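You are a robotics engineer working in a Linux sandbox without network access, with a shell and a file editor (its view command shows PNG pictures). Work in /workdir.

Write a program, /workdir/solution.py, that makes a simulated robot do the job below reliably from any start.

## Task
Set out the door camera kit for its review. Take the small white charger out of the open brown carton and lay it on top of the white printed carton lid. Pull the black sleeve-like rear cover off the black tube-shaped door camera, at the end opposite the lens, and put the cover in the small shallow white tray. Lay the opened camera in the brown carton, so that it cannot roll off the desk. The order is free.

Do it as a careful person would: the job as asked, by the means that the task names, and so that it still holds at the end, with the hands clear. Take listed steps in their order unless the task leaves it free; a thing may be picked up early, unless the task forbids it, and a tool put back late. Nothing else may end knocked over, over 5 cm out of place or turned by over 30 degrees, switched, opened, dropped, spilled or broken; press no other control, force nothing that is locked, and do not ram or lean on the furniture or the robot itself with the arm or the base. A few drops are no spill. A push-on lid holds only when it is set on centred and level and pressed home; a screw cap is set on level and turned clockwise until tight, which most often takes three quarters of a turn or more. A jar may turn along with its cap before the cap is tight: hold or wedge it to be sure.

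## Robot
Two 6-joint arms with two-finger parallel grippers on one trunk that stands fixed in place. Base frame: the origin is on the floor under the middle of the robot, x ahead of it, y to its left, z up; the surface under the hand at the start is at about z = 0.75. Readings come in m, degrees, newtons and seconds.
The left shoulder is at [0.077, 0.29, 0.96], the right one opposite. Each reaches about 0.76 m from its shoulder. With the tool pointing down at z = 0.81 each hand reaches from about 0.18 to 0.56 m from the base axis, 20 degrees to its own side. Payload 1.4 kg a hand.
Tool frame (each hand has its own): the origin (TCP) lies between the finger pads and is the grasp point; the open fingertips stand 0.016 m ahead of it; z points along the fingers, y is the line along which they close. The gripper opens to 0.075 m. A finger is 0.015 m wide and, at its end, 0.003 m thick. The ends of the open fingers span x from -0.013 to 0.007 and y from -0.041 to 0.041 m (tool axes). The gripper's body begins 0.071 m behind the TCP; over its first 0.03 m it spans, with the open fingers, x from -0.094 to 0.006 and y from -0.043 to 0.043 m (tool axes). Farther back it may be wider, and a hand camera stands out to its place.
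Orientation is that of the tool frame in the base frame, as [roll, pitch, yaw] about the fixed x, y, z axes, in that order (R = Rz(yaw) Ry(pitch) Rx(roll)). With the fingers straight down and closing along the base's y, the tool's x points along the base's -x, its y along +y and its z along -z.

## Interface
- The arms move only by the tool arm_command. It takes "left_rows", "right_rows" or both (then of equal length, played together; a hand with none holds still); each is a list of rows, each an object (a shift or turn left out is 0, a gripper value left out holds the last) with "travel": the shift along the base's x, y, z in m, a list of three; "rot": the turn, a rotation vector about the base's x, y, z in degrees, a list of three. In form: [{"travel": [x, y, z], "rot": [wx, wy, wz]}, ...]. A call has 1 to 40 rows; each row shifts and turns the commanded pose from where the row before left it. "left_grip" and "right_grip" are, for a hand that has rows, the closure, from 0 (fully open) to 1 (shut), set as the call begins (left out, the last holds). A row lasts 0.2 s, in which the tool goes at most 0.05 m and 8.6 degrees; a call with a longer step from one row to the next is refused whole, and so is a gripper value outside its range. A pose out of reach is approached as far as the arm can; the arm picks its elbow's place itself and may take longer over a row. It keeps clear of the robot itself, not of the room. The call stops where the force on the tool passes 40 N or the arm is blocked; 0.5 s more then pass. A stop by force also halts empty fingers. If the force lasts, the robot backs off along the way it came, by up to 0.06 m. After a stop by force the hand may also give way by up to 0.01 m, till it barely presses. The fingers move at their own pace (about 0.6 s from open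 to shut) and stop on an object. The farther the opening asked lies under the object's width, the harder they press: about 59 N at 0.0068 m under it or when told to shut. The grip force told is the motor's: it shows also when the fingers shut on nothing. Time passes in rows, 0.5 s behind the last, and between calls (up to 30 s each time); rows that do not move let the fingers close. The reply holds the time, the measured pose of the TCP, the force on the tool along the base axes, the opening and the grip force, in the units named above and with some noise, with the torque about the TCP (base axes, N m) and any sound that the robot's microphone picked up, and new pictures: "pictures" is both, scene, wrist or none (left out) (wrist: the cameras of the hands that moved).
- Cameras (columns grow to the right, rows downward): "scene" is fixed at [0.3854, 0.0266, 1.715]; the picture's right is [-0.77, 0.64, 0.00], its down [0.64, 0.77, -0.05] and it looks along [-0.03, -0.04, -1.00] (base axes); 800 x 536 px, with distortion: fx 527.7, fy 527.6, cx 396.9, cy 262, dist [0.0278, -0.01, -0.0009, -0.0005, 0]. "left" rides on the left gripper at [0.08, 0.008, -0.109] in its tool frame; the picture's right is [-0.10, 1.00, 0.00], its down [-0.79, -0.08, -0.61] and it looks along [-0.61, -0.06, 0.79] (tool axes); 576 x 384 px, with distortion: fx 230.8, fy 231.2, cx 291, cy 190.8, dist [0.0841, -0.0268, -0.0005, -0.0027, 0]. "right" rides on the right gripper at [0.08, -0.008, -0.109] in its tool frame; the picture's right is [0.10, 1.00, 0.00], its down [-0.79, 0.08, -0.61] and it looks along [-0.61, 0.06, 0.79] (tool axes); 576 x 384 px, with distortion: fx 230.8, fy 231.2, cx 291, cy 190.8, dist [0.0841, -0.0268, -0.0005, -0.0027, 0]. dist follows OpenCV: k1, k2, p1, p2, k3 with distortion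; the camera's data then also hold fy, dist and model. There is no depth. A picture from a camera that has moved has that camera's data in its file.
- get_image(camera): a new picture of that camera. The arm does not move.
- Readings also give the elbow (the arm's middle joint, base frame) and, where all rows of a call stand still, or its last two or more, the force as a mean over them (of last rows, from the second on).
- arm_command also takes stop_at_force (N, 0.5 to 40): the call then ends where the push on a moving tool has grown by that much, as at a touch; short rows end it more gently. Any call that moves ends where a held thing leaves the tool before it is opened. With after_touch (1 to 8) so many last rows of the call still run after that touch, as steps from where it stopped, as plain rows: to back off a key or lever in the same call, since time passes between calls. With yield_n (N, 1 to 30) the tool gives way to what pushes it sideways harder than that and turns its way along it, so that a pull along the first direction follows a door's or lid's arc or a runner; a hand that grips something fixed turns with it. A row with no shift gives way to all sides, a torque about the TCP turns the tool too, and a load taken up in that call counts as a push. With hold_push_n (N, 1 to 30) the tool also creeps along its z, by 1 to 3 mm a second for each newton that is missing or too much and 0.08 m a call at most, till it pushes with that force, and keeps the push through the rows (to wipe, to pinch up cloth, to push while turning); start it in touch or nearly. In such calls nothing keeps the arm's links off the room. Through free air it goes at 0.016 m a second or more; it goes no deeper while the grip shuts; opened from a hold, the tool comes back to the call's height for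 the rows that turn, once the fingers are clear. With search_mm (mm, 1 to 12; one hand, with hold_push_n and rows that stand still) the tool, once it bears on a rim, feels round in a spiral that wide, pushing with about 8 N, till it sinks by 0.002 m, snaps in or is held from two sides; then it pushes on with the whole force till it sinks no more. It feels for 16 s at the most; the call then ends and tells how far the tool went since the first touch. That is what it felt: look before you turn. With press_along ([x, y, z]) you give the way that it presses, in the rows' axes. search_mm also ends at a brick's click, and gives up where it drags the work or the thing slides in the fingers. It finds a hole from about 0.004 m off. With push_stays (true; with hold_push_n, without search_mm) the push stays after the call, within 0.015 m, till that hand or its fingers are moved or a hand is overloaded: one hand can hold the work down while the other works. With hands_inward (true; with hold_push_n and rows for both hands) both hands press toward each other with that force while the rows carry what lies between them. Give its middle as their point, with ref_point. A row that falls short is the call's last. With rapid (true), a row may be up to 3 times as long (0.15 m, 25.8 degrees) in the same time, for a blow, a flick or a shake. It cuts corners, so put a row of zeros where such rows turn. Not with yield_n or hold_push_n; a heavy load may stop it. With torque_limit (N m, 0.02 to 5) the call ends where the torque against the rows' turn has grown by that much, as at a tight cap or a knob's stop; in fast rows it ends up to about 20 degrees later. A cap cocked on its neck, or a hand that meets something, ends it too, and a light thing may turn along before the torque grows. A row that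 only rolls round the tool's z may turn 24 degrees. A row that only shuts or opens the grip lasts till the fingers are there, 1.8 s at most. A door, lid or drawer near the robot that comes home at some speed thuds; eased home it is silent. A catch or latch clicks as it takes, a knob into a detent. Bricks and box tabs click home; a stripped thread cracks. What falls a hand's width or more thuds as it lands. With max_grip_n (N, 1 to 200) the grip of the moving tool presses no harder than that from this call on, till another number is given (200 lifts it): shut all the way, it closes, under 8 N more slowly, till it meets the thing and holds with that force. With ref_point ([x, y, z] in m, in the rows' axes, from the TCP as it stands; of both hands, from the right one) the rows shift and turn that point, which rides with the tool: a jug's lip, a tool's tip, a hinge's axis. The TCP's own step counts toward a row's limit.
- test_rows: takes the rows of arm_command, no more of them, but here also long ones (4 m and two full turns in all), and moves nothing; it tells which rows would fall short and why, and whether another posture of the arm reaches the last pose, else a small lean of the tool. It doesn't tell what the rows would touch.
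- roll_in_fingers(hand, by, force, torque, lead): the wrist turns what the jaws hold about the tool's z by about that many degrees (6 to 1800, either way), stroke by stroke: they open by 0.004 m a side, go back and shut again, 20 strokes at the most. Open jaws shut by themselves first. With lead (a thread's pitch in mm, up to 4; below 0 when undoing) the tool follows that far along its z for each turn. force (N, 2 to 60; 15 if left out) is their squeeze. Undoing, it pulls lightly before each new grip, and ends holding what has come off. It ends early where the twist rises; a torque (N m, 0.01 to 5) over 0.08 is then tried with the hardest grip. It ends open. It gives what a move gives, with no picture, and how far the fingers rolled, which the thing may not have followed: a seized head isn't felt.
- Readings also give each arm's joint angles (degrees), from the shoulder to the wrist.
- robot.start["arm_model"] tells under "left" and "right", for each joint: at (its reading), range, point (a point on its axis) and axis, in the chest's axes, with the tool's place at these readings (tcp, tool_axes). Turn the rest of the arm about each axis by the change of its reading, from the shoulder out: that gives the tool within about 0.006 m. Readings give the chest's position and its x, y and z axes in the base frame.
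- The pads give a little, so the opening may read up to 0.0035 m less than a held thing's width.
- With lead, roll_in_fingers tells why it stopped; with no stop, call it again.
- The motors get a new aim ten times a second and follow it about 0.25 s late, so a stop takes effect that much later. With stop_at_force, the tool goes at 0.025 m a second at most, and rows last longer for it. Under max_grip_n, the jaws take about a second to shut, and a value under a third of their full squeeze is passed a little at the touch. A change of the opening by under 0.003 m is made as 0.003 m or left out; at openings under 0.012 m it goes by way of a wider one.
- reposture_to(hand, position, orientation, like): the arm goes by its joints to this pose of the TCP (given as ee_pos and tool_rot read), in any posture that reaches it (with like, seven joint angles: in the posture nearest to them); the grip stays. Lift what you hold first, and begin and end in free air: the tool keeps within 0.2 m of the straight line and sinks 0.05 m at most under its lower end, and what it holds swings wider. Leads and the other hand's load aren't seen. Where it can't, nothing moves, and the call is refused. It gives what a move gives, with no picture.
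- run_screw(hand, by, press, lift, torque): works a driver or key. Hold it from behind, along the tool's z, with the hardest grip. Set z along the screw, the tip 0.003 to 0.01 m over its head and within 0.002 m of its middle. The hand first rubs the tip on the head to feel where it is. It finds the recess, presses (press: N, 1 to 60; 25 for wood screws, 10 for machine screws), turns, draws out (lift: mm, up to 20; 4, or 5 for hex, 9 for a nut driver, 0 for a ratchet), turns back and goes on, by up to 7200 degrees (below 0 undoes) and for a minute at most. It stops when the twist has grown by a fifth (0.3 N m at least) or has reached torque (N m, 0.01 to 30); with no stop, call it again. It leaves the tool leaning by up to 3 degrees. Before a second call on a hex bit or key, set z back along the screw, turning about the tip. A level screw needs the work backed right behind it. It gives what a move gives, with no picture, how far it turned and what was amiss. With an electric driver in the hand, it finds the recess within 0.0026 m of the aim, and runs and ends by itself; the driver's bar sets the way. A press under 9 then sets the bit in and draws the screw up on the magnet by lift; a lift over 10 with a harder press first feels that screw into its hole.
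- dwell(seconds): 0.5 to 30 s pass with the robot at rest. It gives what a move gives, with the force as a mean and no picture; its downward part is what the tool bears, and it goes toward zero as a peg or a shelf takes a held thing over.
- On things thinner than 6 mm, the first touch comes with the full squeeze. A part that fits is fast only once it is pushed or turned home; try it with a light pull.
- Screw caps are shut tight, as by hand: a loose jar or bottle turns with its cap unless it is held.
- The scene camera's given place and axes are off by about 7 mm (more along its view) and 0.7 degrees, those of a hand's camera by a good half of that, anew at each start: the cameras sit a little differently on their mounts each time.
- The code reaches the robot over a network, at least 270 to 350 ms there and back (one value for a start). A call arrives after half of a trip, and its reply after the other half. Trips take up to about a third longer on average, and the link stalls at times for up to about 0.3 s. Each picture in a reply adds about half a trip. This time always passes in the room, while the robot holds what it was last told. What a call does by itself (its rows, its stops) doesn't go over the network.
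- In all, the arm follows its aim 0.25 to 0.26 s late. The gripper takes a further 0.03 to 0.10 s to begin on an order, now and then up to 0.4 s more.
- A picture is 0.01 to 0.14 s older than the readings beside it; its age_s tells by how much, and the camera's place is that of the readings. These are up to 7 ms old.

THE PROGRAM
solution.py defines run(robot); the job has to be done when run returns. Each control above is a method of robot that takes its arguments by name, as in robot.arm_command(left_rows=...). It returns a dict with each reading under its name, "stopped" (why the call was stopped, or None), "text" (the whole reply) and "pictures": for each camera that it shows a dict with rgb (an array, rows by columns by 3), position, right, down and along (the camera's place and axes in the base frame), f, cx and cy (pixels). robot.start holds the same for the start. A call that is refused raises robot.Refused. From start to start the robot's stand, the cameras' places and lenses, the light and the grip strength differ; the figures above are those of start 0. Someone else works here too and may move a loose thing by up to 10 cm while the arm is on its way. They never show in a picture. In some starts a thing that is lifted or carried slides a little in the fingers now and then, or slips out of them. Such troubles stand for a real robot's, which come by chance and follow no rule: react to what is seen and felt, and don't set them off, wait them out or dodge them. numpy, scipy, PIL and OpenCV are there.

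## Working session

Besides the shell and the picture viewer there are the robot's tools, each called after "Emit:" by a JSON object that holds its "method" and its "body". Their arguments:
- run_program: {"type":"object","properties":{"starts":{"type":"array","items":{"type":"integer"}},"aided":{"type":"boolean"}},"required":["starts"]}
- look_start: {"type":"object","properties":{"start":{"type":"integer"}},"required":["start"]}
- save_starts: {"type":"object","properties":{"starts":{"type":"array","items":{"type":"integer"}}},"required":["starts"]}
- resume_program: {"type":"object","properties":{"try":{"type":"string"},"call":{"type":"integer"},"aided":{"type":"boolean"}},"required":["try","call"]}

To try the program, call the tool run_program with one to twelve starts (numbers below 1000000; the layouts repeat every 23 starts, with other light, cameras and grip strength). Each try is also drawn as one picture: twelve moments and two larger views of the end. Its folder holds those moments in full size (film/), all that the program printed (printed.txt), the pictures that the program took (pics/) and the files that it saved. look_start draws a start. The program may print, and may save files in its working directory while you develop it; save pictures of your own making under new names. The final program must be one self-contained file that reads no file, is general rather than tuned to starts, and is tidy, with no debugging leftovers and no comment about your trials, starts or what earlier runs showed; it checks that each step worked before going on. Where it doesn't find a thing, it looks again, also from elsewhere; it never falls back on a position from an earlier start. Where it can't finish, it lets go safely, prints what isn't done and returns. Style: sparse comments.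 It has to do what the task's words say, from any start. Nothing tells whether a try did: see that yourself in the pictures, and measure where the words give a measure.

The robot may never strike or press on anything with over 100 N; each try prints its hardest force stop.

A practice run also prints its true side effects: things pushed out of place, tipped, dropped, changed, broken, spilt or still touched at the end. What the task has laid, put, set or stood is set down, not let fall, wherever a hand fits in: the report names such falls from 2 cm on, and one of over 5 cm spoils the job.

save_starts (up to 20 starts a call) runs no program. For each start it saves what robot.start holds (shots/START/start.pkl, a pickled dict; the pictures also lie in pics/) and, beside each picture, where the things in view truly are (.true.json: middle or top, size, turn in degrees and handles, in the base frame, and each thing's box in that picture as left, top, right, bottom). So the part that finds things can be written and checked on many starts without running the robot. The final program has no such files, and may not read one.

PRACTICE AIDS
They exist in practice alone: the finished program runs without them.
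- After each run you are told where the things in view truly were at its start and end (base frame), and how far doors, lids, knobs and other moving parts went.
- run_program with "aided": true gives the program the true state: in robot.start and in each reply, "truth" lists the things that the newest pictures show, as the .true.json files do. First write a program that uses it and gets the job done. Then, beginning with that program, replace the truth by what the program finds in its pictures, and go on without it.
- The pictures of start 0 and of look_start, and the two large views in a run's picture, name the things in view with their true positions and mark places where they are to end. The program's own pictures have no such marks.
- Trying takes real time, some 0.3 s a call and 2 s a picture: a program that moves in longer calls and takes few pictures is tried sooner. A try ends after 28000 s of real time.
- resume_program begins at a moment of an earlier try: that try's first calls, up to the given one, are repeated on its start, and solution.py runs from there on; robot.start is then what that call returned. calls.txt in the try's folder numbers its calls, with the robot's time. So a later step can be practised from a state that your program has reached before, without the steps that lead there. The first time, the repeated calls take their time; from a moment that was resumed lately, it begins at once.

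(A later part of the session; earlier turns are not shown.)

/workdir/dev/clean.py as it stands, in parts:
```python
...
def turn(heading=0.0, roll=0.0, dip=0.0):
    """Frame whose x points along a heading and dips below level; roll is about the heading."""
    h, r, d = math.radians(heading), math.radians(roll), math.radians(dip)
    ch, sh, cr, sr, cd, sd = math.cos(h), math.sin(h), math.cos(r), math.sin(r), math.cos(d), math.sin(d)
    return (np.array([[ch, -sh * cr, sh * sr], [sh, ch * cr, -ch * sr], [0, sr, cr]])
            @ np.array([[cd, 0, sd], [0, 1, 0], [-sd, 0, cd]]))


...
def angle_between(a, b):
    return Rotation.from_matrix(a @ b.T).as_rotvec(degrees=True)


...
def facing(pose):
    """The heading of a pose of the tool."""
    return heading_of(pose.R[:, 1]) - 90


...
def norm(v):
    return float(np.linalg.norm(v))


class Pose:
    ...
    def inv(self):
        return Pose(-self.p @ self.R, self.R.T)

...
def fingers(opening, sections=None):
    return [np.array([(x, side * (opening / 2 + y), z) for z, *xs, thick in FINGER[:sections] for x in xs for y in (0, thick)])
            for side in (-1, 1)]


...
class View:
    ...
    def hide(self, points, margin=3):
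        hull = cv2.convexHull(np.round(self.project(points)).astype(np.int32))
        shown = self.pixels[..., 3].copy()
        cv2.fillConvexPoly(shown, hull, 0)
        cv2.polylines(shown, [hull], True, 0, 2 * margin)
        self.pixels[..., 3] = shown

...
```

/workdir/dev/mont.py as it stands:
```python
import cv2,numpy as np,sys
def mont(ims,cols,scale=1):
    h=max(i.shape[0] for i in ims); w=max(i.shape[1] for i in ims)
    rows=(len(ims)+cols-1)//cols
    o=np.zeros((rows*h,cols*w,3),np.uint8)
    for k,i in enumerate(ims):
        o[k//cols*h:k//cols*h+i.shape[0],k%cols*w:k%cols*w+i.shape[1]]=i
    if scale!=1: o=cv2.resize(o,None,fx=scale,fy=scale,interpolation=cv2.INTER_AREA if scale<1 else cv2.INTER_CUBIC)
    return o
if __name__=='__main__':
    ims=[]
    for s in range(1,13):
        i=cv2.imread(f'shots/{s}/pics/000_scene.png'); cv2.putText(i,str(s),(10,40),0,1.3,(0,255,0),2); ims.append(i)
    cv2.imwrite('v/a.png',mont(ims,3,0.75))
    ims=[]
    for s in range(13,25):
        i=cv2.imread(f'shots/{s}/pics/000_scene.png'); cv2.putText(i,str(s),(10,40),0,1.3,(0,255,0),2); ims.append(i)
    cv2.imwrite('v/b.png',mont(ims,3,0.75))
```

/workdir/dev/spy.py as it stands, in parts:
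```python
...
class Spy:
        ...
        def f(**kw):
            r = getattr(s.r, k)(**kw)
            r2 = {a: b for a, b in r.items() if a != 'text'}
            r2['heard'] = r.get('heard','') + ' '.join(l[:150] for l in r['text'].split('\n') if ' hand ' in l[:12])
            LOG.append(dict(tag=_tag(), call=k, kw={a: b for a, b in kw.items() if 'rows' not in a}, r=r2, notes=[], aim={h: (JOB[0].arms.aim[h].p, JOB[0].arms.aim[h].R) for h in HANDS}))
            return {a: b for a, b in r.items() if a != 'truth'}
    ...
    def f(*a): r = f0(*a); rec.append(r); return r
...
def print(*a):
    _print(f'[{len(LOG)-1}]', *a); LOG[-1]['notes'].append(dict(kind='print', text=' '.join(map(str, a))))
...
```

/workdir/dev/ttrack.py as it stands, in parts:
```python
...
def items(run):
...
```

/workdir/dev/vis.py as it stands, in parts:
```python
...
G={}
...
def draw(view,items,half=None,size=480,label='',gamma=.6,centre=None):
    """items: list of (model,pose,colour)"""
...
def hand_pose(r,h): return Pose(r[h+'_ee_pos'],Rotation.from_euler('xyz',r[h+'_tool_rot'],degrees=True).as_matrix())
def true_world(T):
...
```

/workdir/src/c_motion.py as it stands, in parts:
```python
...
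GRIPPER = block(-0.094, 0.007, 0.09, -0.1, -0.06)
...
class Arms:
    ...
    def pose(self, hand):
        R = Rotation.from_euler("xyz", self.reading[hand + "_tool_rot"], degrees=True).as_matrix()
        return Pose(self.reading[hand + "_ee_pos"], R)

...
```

Emit:
{"method": "run_program", "body": {"starts": [3,14,15,16], "aided": true}}

```text
start 3: the program ran to its end; ended at 184 s after 80 calls; force stops 0; side effects: none; picture: runs/012_start3/film.png
truly, at the start (base frame, m): usb charger middle [0.539, 0.111, 0.779], turned -135.0 degrees; carton lid middle [0.29, -0.106, 0.761], turned -135.0 degrees; door camera middle [0.467, -0.018, 0.767], turned 131.0 degrees; camera carton middle [0.551, 0.1, 0.775], turned -135.0 degrees; fisheye lens middle [0.437, -0.047, 0.765], turned -19.0 degrees; focus ring middle [0.444, -0.04, 0.765], turned to 60.0 degrees (shut 0.0, open 120.0); camera antenna middle [0.441, -0.026, 0.757], turned to 0.9 degrees (shut 0.0, open 90.0); rear cover middle [0.485, -0.002, 0.769], turned 131.0 degrees; parts tray middle [0.587, -0.134, 0.755], turned -135.0 degrees; usb cable middle [0.651, -0.251, 0.755]; twist tie middle [0.659, -0.252, 0.756]; power bank middle [0.294, -0.514, 0.761], turned -65.0 degrees
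truly, at the end (base frame, m): usb charger middle [0.293, -0.104, 0.783], turned 129.0 degrees; carton lid middle [0.29, -0.106, 0.761], turned -135.0 degrees; door camera middle [0.575, 0.087, 0.769], turned 133.0 degrees; camera carton middle [0.553, 0.098, 0.775], turned -135.0 degrees; power bank button middle [0.277, -0.537, 0.773], slid to -0.0 (shut 0.0, open 0.002); power bank middle [0.294, -0.514, 0.761], turned -65.0 degrees; mains switch middle [0.301, -0.731, 0.795], turned to -11.0 degrees (shut -11.0, open 11.0); pen middle [0.141, -0.764, 0.755], turned -115.0 degrees; caution sign middle [0.569, -0.56, 0.81], turned 179.0 degrees; back leaf middle [0.568, -0.59, 0.81], turned to 28.0 degrees (shut 0.0, open 28.0); stubby screwdriver middle [0.191, -0.856, 0.766], turned -25.0 degrees
truly, parts that move: focus ring turns from 0 (shut) to 120 (open) degrees: 60 at the start, 58.6 to 60 on the way, 58.7 at the end; camera antenna turns from 0 (shut) to 90 (open) degrees: 0.9 at the start, 0.2 to 1.7 on the way, 0.9 at the end; back leaf turns from 0 (shut) to 28 (open) degrees: 28 at the start, 28 to 28 on the way, 28 at the end; left mouse button turns from 0 (shut) to 2 (open) degrees: -0 at the start, -0 to -0 on the way, -0 at the end; scroll wheel turns from 0 (shut) to 360 (open) degrees: -0 at the start, -0 to -0 on the way, -0 at the end; right mouse button turns from 0 (shut) to 2 (open) degrees: -0 at the start, -0 to -0 on the way, -0 at the end; down arrow key slides from 0 (shut) to 2 (open) mm: -0 at the start, -0 to -0 on the way, -0 at the end; left arrow key slides from 0 (shut) to 2 (open) mm: -0 at the start, -0 to -0 on the way, -0 at the end
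calls 81 cpu 18

start 14: the program ran to its end; ended at 184 s after 79 calls; force stops 0; side effects: none; picture: runs/012_start14/film.png
truly, at the start (base frame, m): usb charger middle [0.539, 0.182, 0.779], turned -135.0 degrees; carton lid middle [0.29, -0.035, 0.761], turned -135.0 degrees; door camera middle [0.467, 0.052, 0.767], turned 131.0 degrees; camera carton middle [0.551, 0.171, 0.775], turned -135.0 degrees; fisheye lens middle [0.437, 0.023, 0.765], turned -19.0 degrees; focus ring middle [0.444, 0.03, 0.765], turned to 60.0 degrees (shut 0.0, open 120.0); rear cover middle [0.485, 0.069, 0.769], turned 131.0 degrees; camera antenna middle [0.441, 0.045, 0.757], turned to 0.9 degrees (shut 0.0, open 90.0); parts tray middle [0.587, -0.064, 0.755], turned -135.0 degrees; power bank middle [0.294, -0.443, 0.761], turned -65.0 degrees
truly, at the end (base frame, m): usb charger middle [0.286, -0.032, 0.783], turned 136.0 degrees; carton lid middle [0.289, -0.037, 0.761], turned -135.0 degrees; door camera middle [0.564, 0.174, 0.769], turned 129.0 degrees; camera carton middle [0.55, 0.171, 0.775], turned -135.0 degrees; power bank button middle [0.277, -0.466, 0.773], slid to -0.0 (shut 0.0, open 0.002); power bank middle [0.294, -0.443, 0.761], turned -65.0 degrees; mains switch middle [0.301, -0.66, 0.795], turned to -11.0 degrees (shut -11.0, open 11.0); pen middle [0.142, -0.693, 0.755], turned -115.0 degrees; stubby screwdriver middle [0.191, -0.785, 0.766], turned -25.0 degrees; caution sign middle [0.569, -0.489, 0.81], turned 179.0 degrees; back leaf middle [0.568, -0.519, 0.81], turned to 28.0 degrees (shut 0.0, open 28.0); usb stick middle [0.283, -0.848, 0.754], turned -105.0 degrees
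truly, parts that move: focus ring turns from 0 (shut) to 120 (open) degrees: 60 at the start, 59.4 to 60 on the way, 59.4 at the end; camera antenna turns from 0 (shut) to 90 (open) degrees: 0.9 at the start, 0.2 to 1.4 on the way, 0.9 at the end; power bank button slides from 0 (shut) to 2 (open) mm: -0 at the start, -0 to -0 on the way, -0 at the end; mains switch turns from -11 (shut) to 11 (open) degrees: -11 at the start, -11 to -11 on the way, -11 at the end; back leaf turns from 0 (shut) to 28 (open) degrees: 28 at the start, 28 to 28 on the way, 28 at the end; left mouse button turns from 0 (shut) to 2 (open) degrees: -0 at the start, -0 to -0 on the way, -0 at the end; right mouse button turns from 0 (shut) to 2 (open) degrees: -0 at the start, -0 to -0 on the way, -0 at the end; left arrow key slides from 0 (shut) to 2 (open) mm: -0 at the start, -0 to -0 on the way, -0 at the end
calls 80 cpu 19

start 15: the program ran to its end; ended at 266 s after 96 calls; force stops 0; side effects: carton was pushed out of place; picture: runs/012_start15/film.png
truly, at the start (base frame, m): usb charger middle [0.575, 0.217, 0.779], turned -135.0 degrees; carton lid middle [0.325, 0.0, 0.761], turned -135.0 degrees; door camera middle [0.503, 0.088, 0.767], turned 131.0 degrees; camera carton middle [0.586, 0.206, 0.775], turned -135.0 degrees; fisheye lens middle [0.472, 0.059, 0.765], turned -19.0 degrees; focus ring middle [0.48, 0.066, 0.765], turned to 60.0 degrees (shut 0.0, open 120.0); camera antenna middle [0.477, 0.08, 0.757], turned to 0.9 degrees (shut 0.0, open 90.0); rear cover middle [0.521, 0.105, 0.769], turned 131.0 degrees; power bank middle [0.329, -0.408, 0.761], turned -65.0 degrees; power bank button middle [0.312, -0.431, 0.773], slid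 to -0.0 (shut 0.0, open 0.002)
truly, at the end (base frame, m): usb charger middle [0.328, 0.003, 0.783], turned 135.0 degrees; carton lid middle [0.325, 0.0, 0.761], turned -135.0 degrees; door camera middle [0.601, 0.21, 0.768], turned 4.0 degrees; camera carton middle [0.603, 0.223, 0.775], turned -88.0 degrees; power bank button middle [0.312, -0.431, 0.773], slid to -0.0 (shut 0.0, open 0.002); mains switch middle [0.336, -0.625, 0.795], turned to -11.0 degrees (shut -11.0, open 11.0); power bank middle [0.329, -0.408, 0.761], turned -65.0 degrees; pen middle [0.177, -0.658, 0.755], turned -115.0 degrees; stubby screwdriver middle [0.226, -0.75, 0.766], turned -25.0 degrees; usb stick middle [0.318, -0.813, 0.754], turned -105.0 degrees; back leaf middle [0.604, -0.484, 0.81], turned to 28.0 degrees (shut 0.0, open 28.0); caution sign middle [0.604, -0.454, 0.81], turned 179.0 degrees
truly, parts that move: focus ring turns from 0 (shut) to 120 (open) degrees: 60 at the start, 60 to 60 on the way, 60 at the end; camera antenna turns from 0 (shut) to 90 (open) degrees: 0.9 at the start, 0.9 to 1 on the way, 0.9 at the end; power bank button slides from 0 (shut) to 2 (open) mm: -0 at the start, -0 to -0 on the way, -0 at the end; back leaf turns from 0 (shut) to 28 (open) degrees: 28 at the start, 28 to 28 on the way, 28 at the end; left mouse button turns from 0 (shut) to 2 (open) degrees: -0 at the start, -0 to -0 on the way, -0 at the end; scroll wheel turns from 0 (shut) to 360 (open) degrees: -0 at the start, -0 to -0 on the way, -0 at the end; right mouse button turns from 0 (shut) to 2 (open) degrees: -0 at the start, -0 to -0 on the way, -0 at the end; mains switch turns from -11 (shut) to 11 (open) degrees: -11 at the start, -11 to -11 on the way, -11 at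 the end
[15] Looking again: the fingers shut to 0 mm, which is not the charger.
calls 97 cpu 71

start 16: the program ran to its end; ended at 184 s after 78 calls; force stops 0; side effects: none; picture: runs/012_start16/film.png
truly, at the start (base frame, m): usb charger middle [0.539, 0.182, 0.779], turned -135.0 degrees; carton lid middle [0.29, -0.035, 0.761], turned -135.0 degrees; door camera middle [0.467, 0.052, 0.767], turned 131.0 degrees; camera carton middle [0.551, 0.171, 0.775], turned -135.0 degrees; fisheye lens middle [0.437, 0.023, 0.765], turned -19.0 degrees; focus ring middle [0.444, 0.03, 0.765], turned to 60.0 degrees (shut 0.0, open 120.0); camera antenna middle [0.441, 0.045, 0.757], turned to 0.9 degrees (shut 0.0, open 90.0); rear cover middle [0.485, 0.069, 0.769], turned 131.0 degrees; parts tray middle [0.587, -0.064, 0.755], turned -135.0 degrees; power bank middle [0.294, -0.443, 0.761], turned -65.0 degrees
truly, at the end (base frame, m): usb charger middle [0.298, -0.028, 0.783], turned 134.0 degrees; carton lid middle [0.29, -0.035, 0.761], turned -135.0 degrees; door camera middle [0.575, 0.165, 0.769], turned 132.0 degrees; camera carton middle [0.551, 0.171, 0.775], turned -135.0 degrees; power bank button middle [0.277, -0.466, 0.773], slid to -0.0 (shut 0.0, open 0.002); power bank middle [0.294, -0.443, 0.761], turned -65.0 degrees; mains switch middle [0.301, -0.66, 0.795], turned to -11.0 degrees (shut -11.0, open 11.0); pen middle [0.142, -0.693, 0.755], turned -115.0 degrees; stubby screwdriver middle [0.191, -0.785, 0.766], turned -25.0 degrees; back leaf middle [0.568, -0.519, 0.81], turned to 28.0 degrees (shut 0.0, open 28.0); caution sign middle [0.569, -0.489, 0.81], turned 179.0 degrees; usb stick middle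 [0.283, -0.848, 0.754], turned -105.0 degrees
truly, parts that move: focus ring turns from 0 (shut) to 120 (open) degrees: 60 at the start, 59.6 to 60 on the way, 59.6 at the end; camera antenna turns from 0 (shut) to 90 (open) degrees: 0.9 at the start, 0.2 to 0.9 on the way, 0.9 at the end; back leaf turns from 0 (shut) to 28 (open) degrees: 28 at the start, 28 to 28 on the way, 28 at the end; power bank button slides from 0 (shut) to 2 (open) mm: -0 at the start, -0 to -0 on the way, -0 at the end; left mouse button turns from 0 (shut) to 2 (open) degrees: -0 at the start, -0 to -0 on the way, -0 at the end; scroll wheel turns from 0 (shut) to 360 (open) degrees: -0 at the start, -0 to -0 on the way, -0 at the end; right mouse button turns from 0 (shut) to 2 (open) degrees: -0 at the start, -0 to -0 on the way, -0 at the end; down arrow key slides from 0 (shut) to 2 (open) mm: -0 at the start, -0 to -0 on the way, -0 at the end
calls 79 cpu 19
```

```bash
cd /workdir; python3 dev/lv.py 012_start15 1 32 -v | cut -c1-250
```

```text
2 survey/view  |carton 0.77 d[ 9 -11 -4] h0 |lid 0.97 d[ 8 -12  3] h0 |tray 0.96 [ 0.626 -0.037  0.764] |onlid 0.00 |charge 0.97 d[ 7 -10 -3] h0 |camera 0.78 [0.513 0.077 0.755]  
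3 pick:charger/confirm/inspect:charger/travel  l[0.564 0.212 0.909] lag[2 2 5] o74.9 F[-8  1 -1]  
4 pick:charger/confirm/inspect:charger/view  |carton 0.76 d[ 3 -5 -3] h1 |charge 0.81 d[ -6  2 -12] h-80  
5 pick:charger/travel  l[0.574 0.226 0.828] lag[-1 -2 -5] o67.9 F[ 6 -1  1]  
6 pick:charger/settle  l[0.575 0.227 0.83 ] lag[-2 -3 -7] o67.9 F[ 3 -1 -1]  
7 pick:charger/follow/view  |track 0.67 d[ 0 12 0] h-57  
8 pick:charger/settle  l[0.58  0.239 0.822] lag[ 1 -3  4] o67.9 F[-10   1  -1]  
9 pick:charger/follow/view  |track 0.64 d[-4 4 8] h-44  
10 pick:charger/settle  l[0.572 0.237 0.807] lag[3 1 5] o67.9 F[ 6 -1  0]  
11 pick:charger/settle  l[0.569 0.234 0.793] lag[1 2 1] o67.9 F[6 0 0]  
12 pick:charger/settle  l[0.568 0.234 0.789] lag[-2  3 -6] o67.9 F[ 8 -2 -2]  
13 pick:charger/settle  l[0.572 0.232 0.8  ] lag[ 0  2 -2] o67.9 F[-5  1 -1]  
14 pick:charger/grip  l[0.573 0.23  0.806] lag[1 1 4] o0.3 F[-8  1  0]  
15 pick:charger/grip  l[0.574 0.231 0.807] lag[2 2 5] o68.3 F[2 0 1] !!Looking again: the fingers shut to 0 mm, which is not the charger.  
16 survey/stand_by  l[0.24  0.499 0.977] lag[ 0 -1 -3] o68.3 F[ 1  0 -2]  
17 survey/view  |carton 0.76 d[ 13 -8 -15] h1 |lid 1.03 d[ 8 -12  4] h0 |tray 1.02 [ 0.626 -0.037  0.764] |charge 0.90 d[ 11 -10 -14] h1 |camera 0.84 [0.513 0.076 0.754]  
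18 pick:charger/confirm/inspect:charger/travel  l[0.591 0.215 0.904] lag[1 2 6] o68.3 F[-7  1 -2]  
19 pick:charger/confirm/inspect:charger/view  |carton 0.61 d[ 1 -6 0] h1 |charge 0.97 d[ 0 -2 -1] h1  
20 pick:charger/travel  l[0.604 0.203 0.83 ] lag[0 0 4] o54.9 F[-8  3  0]  
21 pick:charger/settle  l[0.606 0.203 0.827] lag[1 0 5] o54.9 F[-2  2  1]  
22 pick:charger/follow/view  |track 0.88 d[-2 -3 2] h0  
23 pick:charger/settle  l[0.602 0.202 0.793] lag[0 0 2] o54.9 F[-2  0  0]  
24 pick:charger/follow/view  |track 0.89 d[ 0 -1 0] h1  
25 pick:charger/settle  l[0.606 0.203 0.79 ] lag[ 2 -1 10] o54.9 F[-7  1  2]  
26 pick:charger/settle  l[0.608 0.205 0.776] lag[ 6  0 15] o54.9 F[-12   4   4]  
27 pick:charger/settle  l[0.608 0.203 0.776] lag[10 -1 18] o54.9 F[-13   5   5]  
28 pick:charger/settle  l[0.609 0.204 0.775] lag[15  0 22] o54.9 F[2 0 5]  
29 pick:charger/grip  l[0.607 0.204 0.774] lag[13 -1 20] o37.1 F[ 5 -1  5]  
30 pd:charger/line_up/confirm/inspect:lid/travel  l[ 0.338 -0.006  0.899] lag[-1  0 -7] o37.1 F[ 0  0 -3]  
31 pd:charger/line_up/confirm/inspect:lid/view  |lid 0.99 d[-4 -7 3] h2  
```

View /workdir/v/a.png

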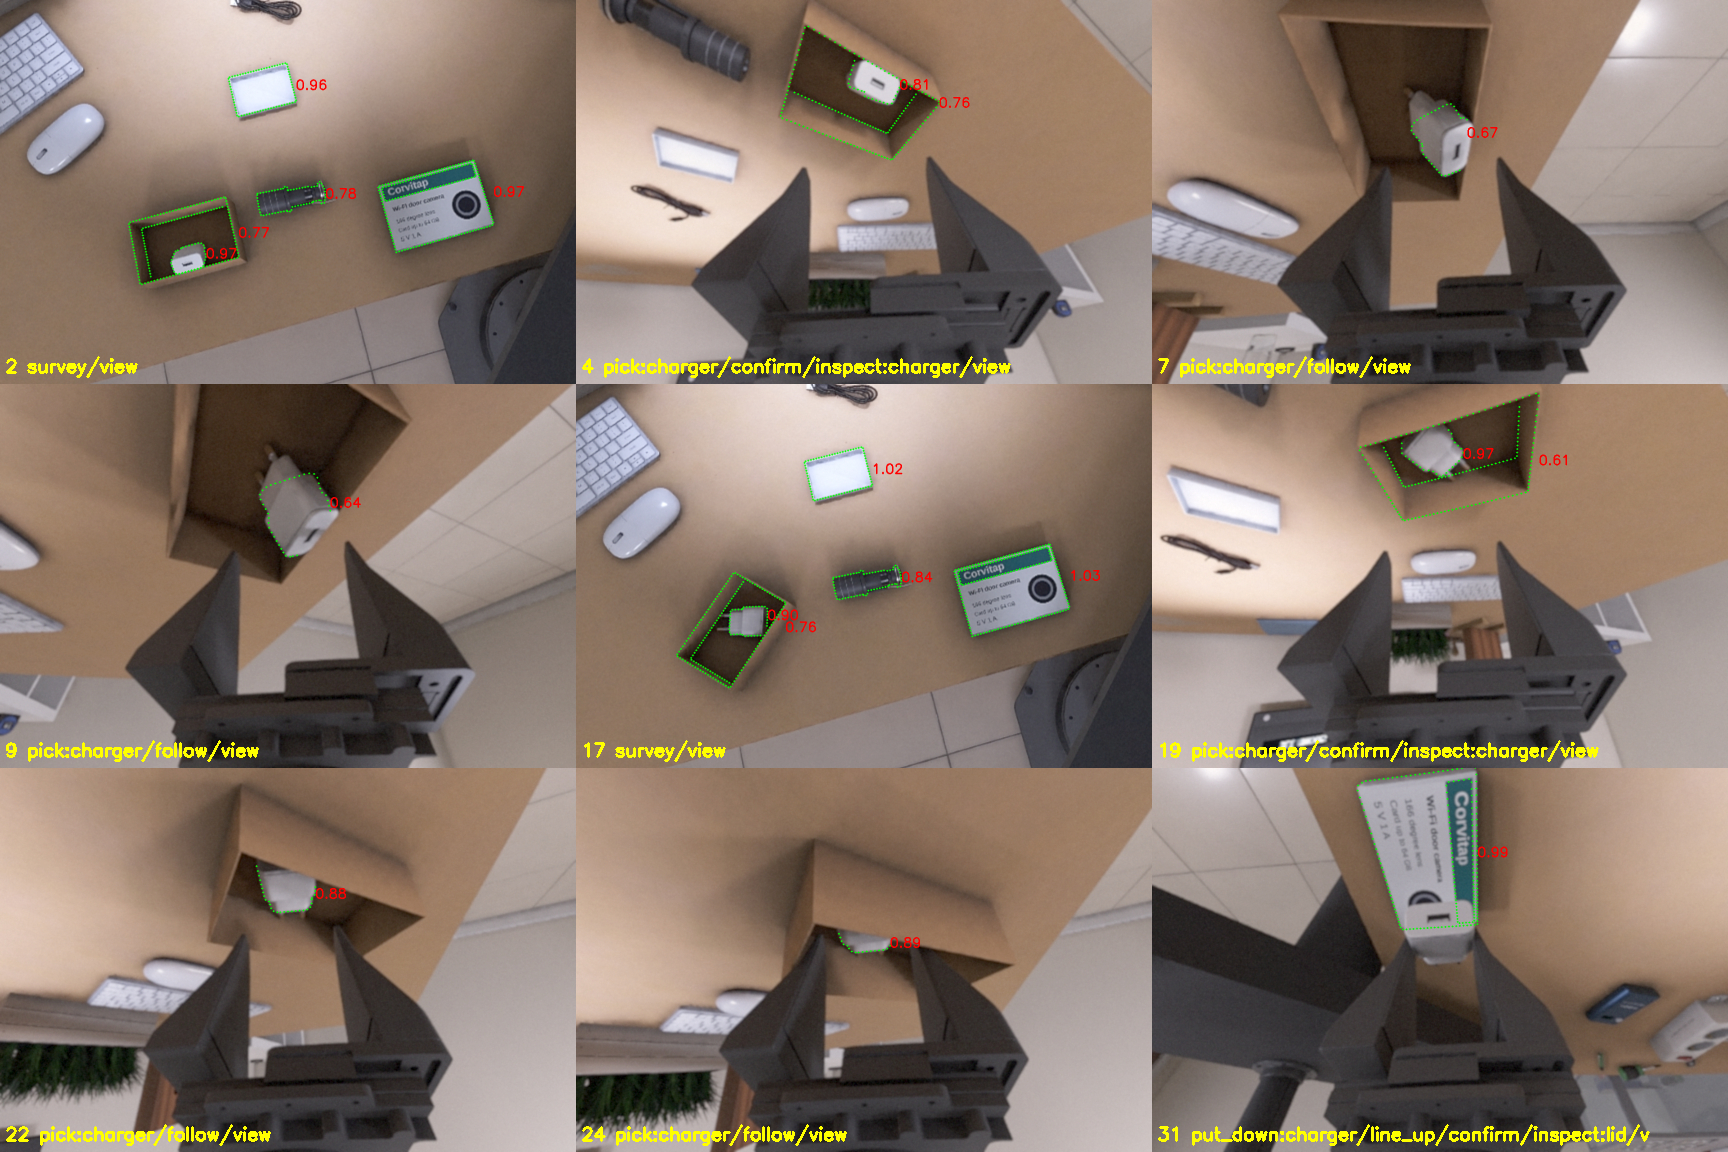

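```bash
cd /workdir; cat > dev/why.py <<'E'
"""why.py RUN k name : candidates in a logged search"""
from vis import *
from mont import mont
import sys,pickle
np.set_printoptions(precision=3,suppress=True,linewidth=200)
def P(t): return Pose(*t)
def load(run,k,name,log=None):
    log=log or pickle.load(open(f'runs/{run}/log.pkl','rb')); l=log[k]
    n=[n for n in l['notes'] if n.get('name')==name][0]
    (c,pic),=l['r']['pictures'].items(); v=View(pic); v.camera=P(n['cam'])
    if c!='scene':
        hp=hand_pose(l['r'],c); raw=View(pic); hp=v.camera*raw.camera.inv*hp
        for part in [*fingers(l['r'][c+'_opening']),GRIPPER*[1,1.5,1]]: v.hide(hp(part))
    return v,{a:P(b) for a,b in n['world'].items()},true_world({t['name']:t for t in l['r'].get('truth',[])})
if __name__=='__main__':
    name=sys.argv[3]; v,world,W=load(sys.argv[1],int(sys.argv[2]),name)
    ims=[]; F=G['fit']; O=G['overlap']; last=[]
    def f2(*a): r=F(*a); last[:]=[a,r]; return r
    def o2(view,nm,pose,box,w):
        o=O(view,nm,pose,box,w); a,r=last
        print(box,'start',a[2].p,round(a[2].heading),np.round(a[2].R[2],2),'share %.2f overlap %.2f'%(r[0],o),'end',pose.p,round(pose.heading))
        ims.append(draw(v,[(a[1],a[2],(0,0,255)),(a[1],pose,(0,255,0))],size=300,half=50,label='%.2f %.2f'%(r[0],o))); return o
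    G['fit']=f2; G['overlap']=o2
    B=G['best_fit']
    def b2(view,nm,w,rough,spread):
        for s,p,b in sorted(rough,key=lambda f:-f[0])[:6]: print('rough %.2f'%s,p.p,round(p.heading),np.round(p.R[2],2),b)
        r=B(view,nm,w,rough,spread); print('best',r[0]); return r
    G['best_fit']=b2
    if name in world: print('known',world[name].p,round(world[name].heading),np.round(world[name].R[2],2))
    G['search'](v,name,world,world[name].p if name in world else np.array([0.5,0,0.75]),0.04 if name in world else 0.45)
    cv2.imwrite('v/a.png',mont(ims,4))
E
python3 dev/why.py 012_start15 4 charger
```

```text
known [0.574 0.216 0.777] -44 [-0.86 -0.01  0.5 ]
rough 1.00 [0.574 0.221 0.777] -44 [-0.86  0.    0.52] carton
rough 0.99 [0.59  0.233 0.768] 45 [0. 1. 0.] carton
rough 0.98 [0.582 0.217 0.76 ] -105 [0. 0. 1.] carton
rough 0.98 [0.594 0.229 0.76 ] 15 [0. 0. 1.] carton
rough 0.98 [0.594 0.229 0.76 ] 30 [0. 0. 1.] carton
rough 0.98 [0.578 0.213 0.76 ] -120 [0. 0. 1.] carton
carton start [0.574 0.221 0.777] -44 [-0.86  0.    0.52] share 0.47 overlap 0.77 end [0.574 0.224 0.781] -43
carton start [0.59  0.233 0.768] 45 [0. 1. 0.] share 0.57 overlap 0.75 end [0.589 0.237 0.767] 44
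carton start [0.582 0.217 0.76 ] -105 [0. 0. 1.] share 0.48 overlap 0.88 end [0.58  0.218 0.752] -115
carton start [0.594 0.229 0.76 ] 15 [0. 0. 1.] share 0.35 overlap 0.84 end [0.593 0.23  0.761] 17
carton start [0.594 0.229 0.76 ] 30 [0. 0. 1.] share 0.37 overlap 0.84 end [0.594 0.228 0.762] 26
carton start [0.578 0.213 0.76 ] -120 [0. 0. 1.] share 0.54 overlap 0.93 end [0.569 0.219 0.767] -125
carton start [0.574 0.217 0.768] -135 [0. 1. 0.] share 0.53 overlap 0.81 end [0.569 0.216 0.766] -132
carton start [0.574 0.213 0.768] -120 [0. 1. 0.] share 0.49 overlap 0.91 end [0.571 0.214 0.769] -122
best 0.8136236690120245
```

View /workdir/v/a.png

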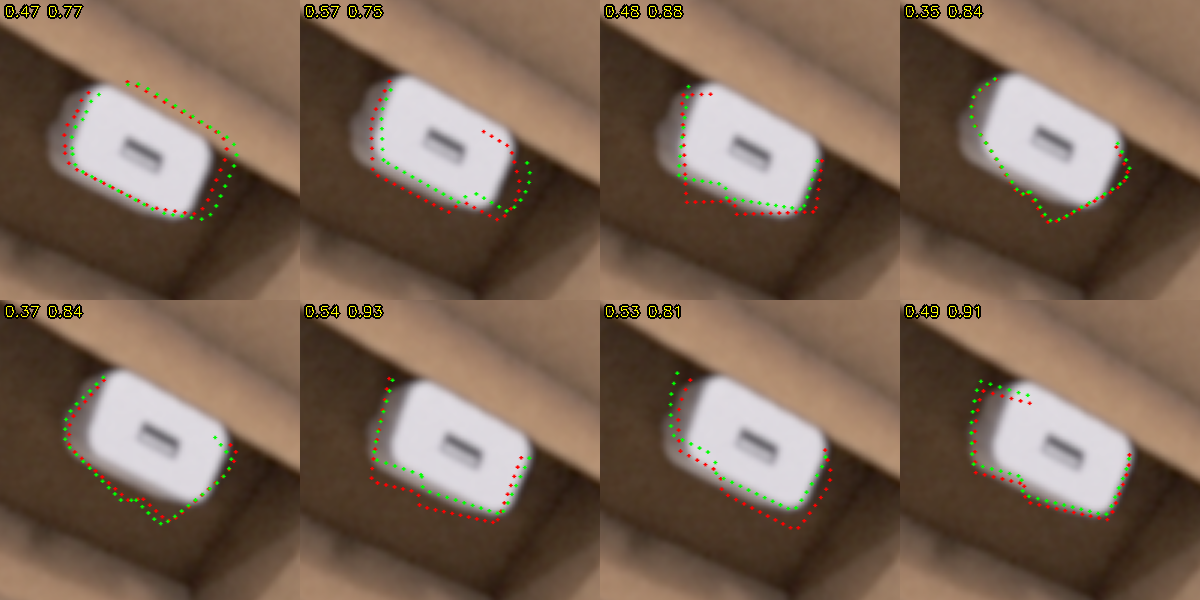

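```bash
cd /workdir; cat > dev/tr.py <<'E'
"""track scores and rotations per kind"""
from vis import *
import glob,pickle,sys,collections
D=collections.defaultdict(list)
for run in sorted(sum((glob.glob('runs/'+g) for g in sys.argv[1:]),[])):
    if not os.path.exists(run+'/log.pkl'): continue
    for k,l in enumerate(pickle.load(open(run+'/log.pkl','rb'))):
        for n in l['notes']:
            if n['kind']=='track':
                key=l['tag'].split('/')[0]; a,b=Pose(*n['prior']),Pose(*n['pose'])
                D[key].append((n['score'],norm(angle_between(a.R,b.R)),norm(a.p-b.p)*1000,run[5:],k))
for key,v in D.items():
    print(key,len(v),'score',[(round(x[0],2),x[3][4:],x[4]) for x in sorted(v)[:3]],'med %.2f'%np.median([x[0] for x in v]))
    print('   turn',[(round(x[1]),x[3][4:],x[4]) for x in sorted(v,key=lambda x:-x[1])[:5]],'shift',[round(x[2]) for x in sorted(v,key=lambda x:-x[2])[:5]])
E
python3 dev/tr.py '00[89]*' '012*' | sed 's/np.float64//g'; python3 dev/pl.py '012*'; for s in 3 14 16; do python3 dev/lv.py 012_start$s | grep line_up; done
```

```text
pick:charger 42 score [((0.64), 'start15', 9), ((0.67), 'start15', 7), ((0.88), 'start15', 22)] med 0.97
   turn [(23, 'start15', 7), (13, 'start15', 9), (5, 'start3', 9), (4, 'start3', 7), (4, 'start16', 9)] shift [16, 14, 14, 13, 13]
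pick:camera 48 score [((0.65), 'start2', 32), ((0.66), 'start1', 29), ((0.67), 'start14', 33)] med 0.74
   turn [(6, 'start999331', 31), (5, 'start7', 31), (4, 'start2', 32), (4, 'start2345', 65), (4, 'start40417', 30)] shift [13, 12, 9, 8, 8]
pull_cover 41 score [((0.37), 'start999331', 54), ((0.75), 'start999331', 61), ((0.78), 'start2345', 77)] med 0.85
   turn [(11, 'start101', 42), (10, 'start7', 43), (9, 'start15', 61), (9, 'start999331', 54), (9, 'start11', 41)] shift [42, 42, 26, 23, 22]
put_down:charger 4 score [((0.83), 'start16', 18), ((0.87), 'start3', 17), ((0.88), 'start14', 19)] med 0.88
   turn [(7, 'start3', 17), (3, 'start15', 34), (3, 'start16', 18), (2, 'start14', 19)] shift [10, 8, 6, 2]
put_down:opened camera 4 score [((0.73), 'start3', 56), ((0.74), 'start14', 55), ((0.78), 'start15', 73)] med 0.76
   turn [(5, 'start3', 56), (3, 'start16', 54), (2, 'start15', 73), (1, 'start14', 55)] shift [7, 4, 4, 4]
put_down:cover 4 score [((0.87), 'start14', 69), ((0.89), 'start3', 70), ((0.93), 'start16', 68)] med 0.91
   turn [(7, 'start3', 70), (4, 'start14', 69), (3, 'start15', 86), (1, 'start16', 68)] shift [14, 10, 8, 6]
start3 |char tcp[-4 -10 53] lag10/4 end[4 -1 33] |open tcp[-15 -8 22] lag11/5 end[8 -23 19] |cove tcp[4 5 40] lag10/5 end[11 -5 17]
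start14 |char tcp[20 5 40] lag12/4 end[1 6 33] |open tcp[-4 -1 20] lag11/5 end[12 -8 19] |cove tcp[-3 -1 26] lag10/5 end[-10 1 17]
start15 |char tcp[13 0 40] lag7/5 end[4 0 33] |open tcp[3 4 25] lag6/4 end[-11 -8 18] |cove tcp[-1 5 31] lag16/5 end[-6 -1 17]
start16 |char tcp[20 -5 45] lag9/4 end[11 -1 33] |open tcp[-6 -1 21] lag7/5 end[13 -21 19] |cove tcp[-8 -3 17] lag12/5 end[-17 -3 17]
14 pd:charger/line_up/confirm/inspect:lid/view  |lid 0.95 d[-18 -30 11] h-1  
17 pd:charger/line_up/view  |track 0.87 d[ -8 -23 12] h-0  
53 pd:opened camera/line_up/confirm/inspect:carton/view  |carton 0.87 d[ 8 -14  8] h-0  
56 pd:opened camera/line_up/view  |track 0.73 d[ 2 -14  4] h-1  
67 pd:cover/line_up/confirm/inspect:tray/view  |tray 0.79 d[26 13 26] h-1  
70 pd:cover/line_up/view  |track 0.89 d[ 6 10 23] h-1  
16 pd:charger/line_up/confirm/inspect:lid/view  |lid 1.01 d[-2 5 1] h2  
19 pd:charger/line_up/view  |track 0.88 d[-2 4 0] h2  
52 pd:opened camera/line_up/confirm/inspect:carton/view  |carton 0.86 d[-1 1 -4] h2  
55 pd:opened camera/line_up/view  |track 0.74 d[ 2 0 -3] h2  
66 pd:cover/line_up/confirm/inspect:tray/view  |tray 0.98 d[3 2 3] h1  
69 pd:cover/line_up/view  |track 0.87 d[3 0 2] h1  
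15 pd:charger/line_up/confirm/inspect:lid/view  |lid 1.00 d[ 7 -5 5] h-1  
18 pd:charger/line_up/view  |track 0.83 d[ 6 -3 0] h-1  
51 pd:opened camera/line_up/confirm/inspect:carton/view  |carton 0.94 d[ 2 1 -2] h-1  
54 pd:opened camera/line_up/view  |track 0.82 d[ 1 -1 2] h-1  
65 pd:cover/line_up/confirm/inspect:tray/view  |tray 1.00 d[-4 -5 -1] h0  
68 pd:cover/line_up/view  |track 0.93 d[ 1 0 -5] h-0  
```

```bash
cd /workdir; cat > /tmp/d.py <<'E'
import sys; sys.path.insert(0,'dev')
from vis import *
import glob,pickle
np.set_printoptions(precision=0,suppress=True,linewidth=200)
for run in sorted(glob.glob('runs/012*')):
    log=pickle.load(open(run+'/log.pkl','rb'))
    for k,l in enumerate(log):
        if l['tag'].startswith('put_down:cover') or 'take_cover/view' in l['tag']:
            r=l['r']; T={t['name']:t for t in r.get('truth',[])}; w=true_world(T); H=hand_pose(r,'right'); A=turn(45)
            s=f"{run[9:]} {k} {l['tag'][15:][-24:]:24} tcp{(H.p@A)*1000} tilt{math.degrees(math.acos(-H.R[2,2])):.0f} h{facing(H):.0f} o{r['right_opening']*1000:.0f}"
            if 'pictures' in r and 'cover' in w: s+=f" cover{w['cover'].p@A*1000} inhand{H.inv(w['cover'].p)*1000} tilt{T['rear cover']['tilt']}"
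            if 'pictures' in r and 'tray' in w: s+=f" tray{w['tray'].p@A*1000}"
            if run[-2:] in ('16','14') and 'stand' not in s: print(s)
E
python3 /tmp/d.py; python3 dev/lv.py 012_start16 62 78 >/dev/null
```

```text
start14 43 _cover/view              tcp[ 209. -412.  862.] tilt63 h80 o64 cover[ 261. -375.  853.] inhand[-22.   2.  60.] tilt81 tray[ 370. -460.  750.]
start14 45 _cover/view              tcp[ 236. -387.  856.] tilt63 h81 o64 cover[ 261. -375.  853.] inhand[-9. -4. 26.] tilt81 tray[ 370. -460.  750.]
start14 65 firm/inspect:tray/travel tcp[ 330. -464.  900.] tilt25 h45 o30 cover[ 335. -467.  896.] inhand[-2. -2.  6.] tilt42 tray[ 370. -460.  750.]
start14 66 onfirm/inspect:tray/view tcp[ 330. -464.  900.] tilt25 h45 o30 cover[ 335. -467.  896.] inhand[-2. -2.  6.] tilt42 tray[ 370. -460.  750.]
start14 67 line_up/travel           tcp[ 360. -458.  841.] tilt45 h46 o30 cover[ 365. -458.  838.] inhand[-2. -0.  5.] tilt61 tray[ 370. -460.  750.]
start14 68 line_up/settle           tcp[ 355. -457.  828.] tilt44 h46 o30 cover[ 359. -457.  825.] inhand[-2. -0.  5.] tilt60 tray[ 370. -460.  750.]
start14 69 line_up/view             tcp[ 355. -457.  828.] tilt44 h46 o30 cover[ 359. -457.  825.] inhand[-1. -0.  5.] tilt60 tray[ 370. -460.  750.]
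start14 70 lay/settle               tcp[ 362. -461.  832.] tilt44 h46 o30 cover[ 367. -462.  830.] inhand[-2. -0.  5.] tilt60 tray[ 370. -460.  750.]
start14 71 lay/settle               tcp[ 364. -465.  807.] tilt44 h46 o30 cover[ 369. -465.  805.] inhand[-2. -1.  5.] tilt61 tray[ 370. -460.  750.]
start14 72 lay/settle               tcp[ 363. -463.  788.] tilt44 h46 o30 cover[ 368. -464.  786.] inhand[-2. -1.  4.] tilt60 tray[ 370. -460.  750.]
start14 73 lay/settle               tcp[ 363. -463.  777.] tilt44 h46 o30 cover[ 367. -465.  774.] inhand[-1. -1.  5.] tilt60 tray[ 370. -460.  750.]
start14 74 lay/settle               tcp[ 366. -466.  776.] tilt45 h46 o30 cover[ 370. -466.  774.] inhand[-2. -0.  4.] tilt61 tray[ 373. -461.  750.]
start14 75 lay/release              tcp[ 366. -465.  776.] tilt45 h46 o42 cover[ 359. -462.  767.] inhand[12.  3.  1.] tilt90 tray[ 369. -464.  750.]
start14 76 irm/inspect:cover/travel tcp[ 331. -464.  902.] tilt26 h46 o42 cover[ 359. -462.  767.] inhand[ 33.   1. 134.] tilt90 tray[ 369. -464.  750.]
start14 77 nfirm/inspect:cover/view tcp[ 331. -464.  902.] tilt26 h46 o42 cover[ 359. -462.  767.] inhand[ 33.   1. 134.] tilt90 tray[ 369. -464.  750.]
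start16 42 _cover/view              tcp[ 207. -410.  864.] tilt67 h80 o64 cover[ 265. -373.  850.] inhand[-16.   2.  68.] tilt83 tray[ 370. -460.  750.]
start16 44 _cover/view              tcp[ 236. -390.  847.] tilt67 h81 o64 cover[ 265. -373.  850.] inhand[-16.  -3.  30.] tilt83 tray[ 370. -460.  750.]
start16 64 firm/inspect:tray/travel tcp[ 331. -439.  908.] tilt21 h46 o30 cover[ 339. -438.  906.] inhand[-7.  1.  4.] tilt34 tray[ 370. -460.  750.]
start16 65 onfirm/inspect:tray/view tcp[ 331. -439.  908.] tilt21 h46 o30 cover[ 339. -438.  906.] inhand[-7.  1.  4.] tilt34 tray[ 370. -460.  750.]
start16 66 line_up/travel           tcp[ 358. -465.  843.] tilt45 h45 o30 cover[ 364. -463.  847.] inhand[-7.  2.  2.] tilt57 tray[ 370. -460.  750.]
start16 67 line_up/settle           tcp[ 355. -462.  827.] tilt44 h45 o30 cover[ 361. -460.  831.] inhand[-7.  2.  2.] tilt56 tray[ 370. -460.  750.]
start16 68 line_up/view             tcp[ 355. -462.  827.] tilt44 h45 o30 cover[ 361. -460.  831.] inhand[-7.  2.  2.] tilt56 tray[ 370. -460.  750.]
start16 69 lay/settle               tcp[ 360. -462.  826.] tilt44 h45 o30 cover[ 366. -462.  829.] inhand[-7.  0.  2.] tilt56 tray[ 370. -460.  750.]
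start16 70 lay/settle               tcp[ 366. -461.  802.] tilt44 h45 o30 cover[ 371. -462.  806.] inhand[-7. -1.  1.] tilt57 tray[ 370. -460.  750.]
start16 71 lay/settle               tcp[ 363. -462.  784.] tilt44 h45 o30 cover[ 369. -461.  788.] inhand[-7.  1.  2.] tilt57 tray[ 370. -460.  750.]
start16 72 lay/settle               tcp[ 363. -460.  770.] tilt44 h45 o30 cover[ 369. -461.  774.] inhand[-7. -1.  2.] tilt57 tray[ 371. -460.  750.]
start16 73 lay/settle               tcp[ 366. -463.  770.] tilt45 h45 o30 cover[ 372. -462.  774.] inhand[-7.  0.  1.] tilt58 tray[ 374. -462.  750.]
start16 74 lay/release              tcp[ 364. -463.  767.] tilt45 h45 o42 cover[ 359. -465.  767.] inhand[ 4. -2. -4.] tilt90 tray[ 374. -462.  750.]
start16 75 irm/inspect:cover/travel tcp[ 325. -463.  905.] tilt26 h45 o42 cover[ 356. -463.  767.] inhand[ 31.  -0. 138.] tilt90 tray[ 373. -460.  750.]
start16 76 nfirm/inspect:cover/view tcp[ 325. -463.  904.] tilt26 h45 o42 cover[ 356. -463.  767.] inhand[ 31.  -0. 137.] tilt90 tray[ 373. -460.  750.]
```

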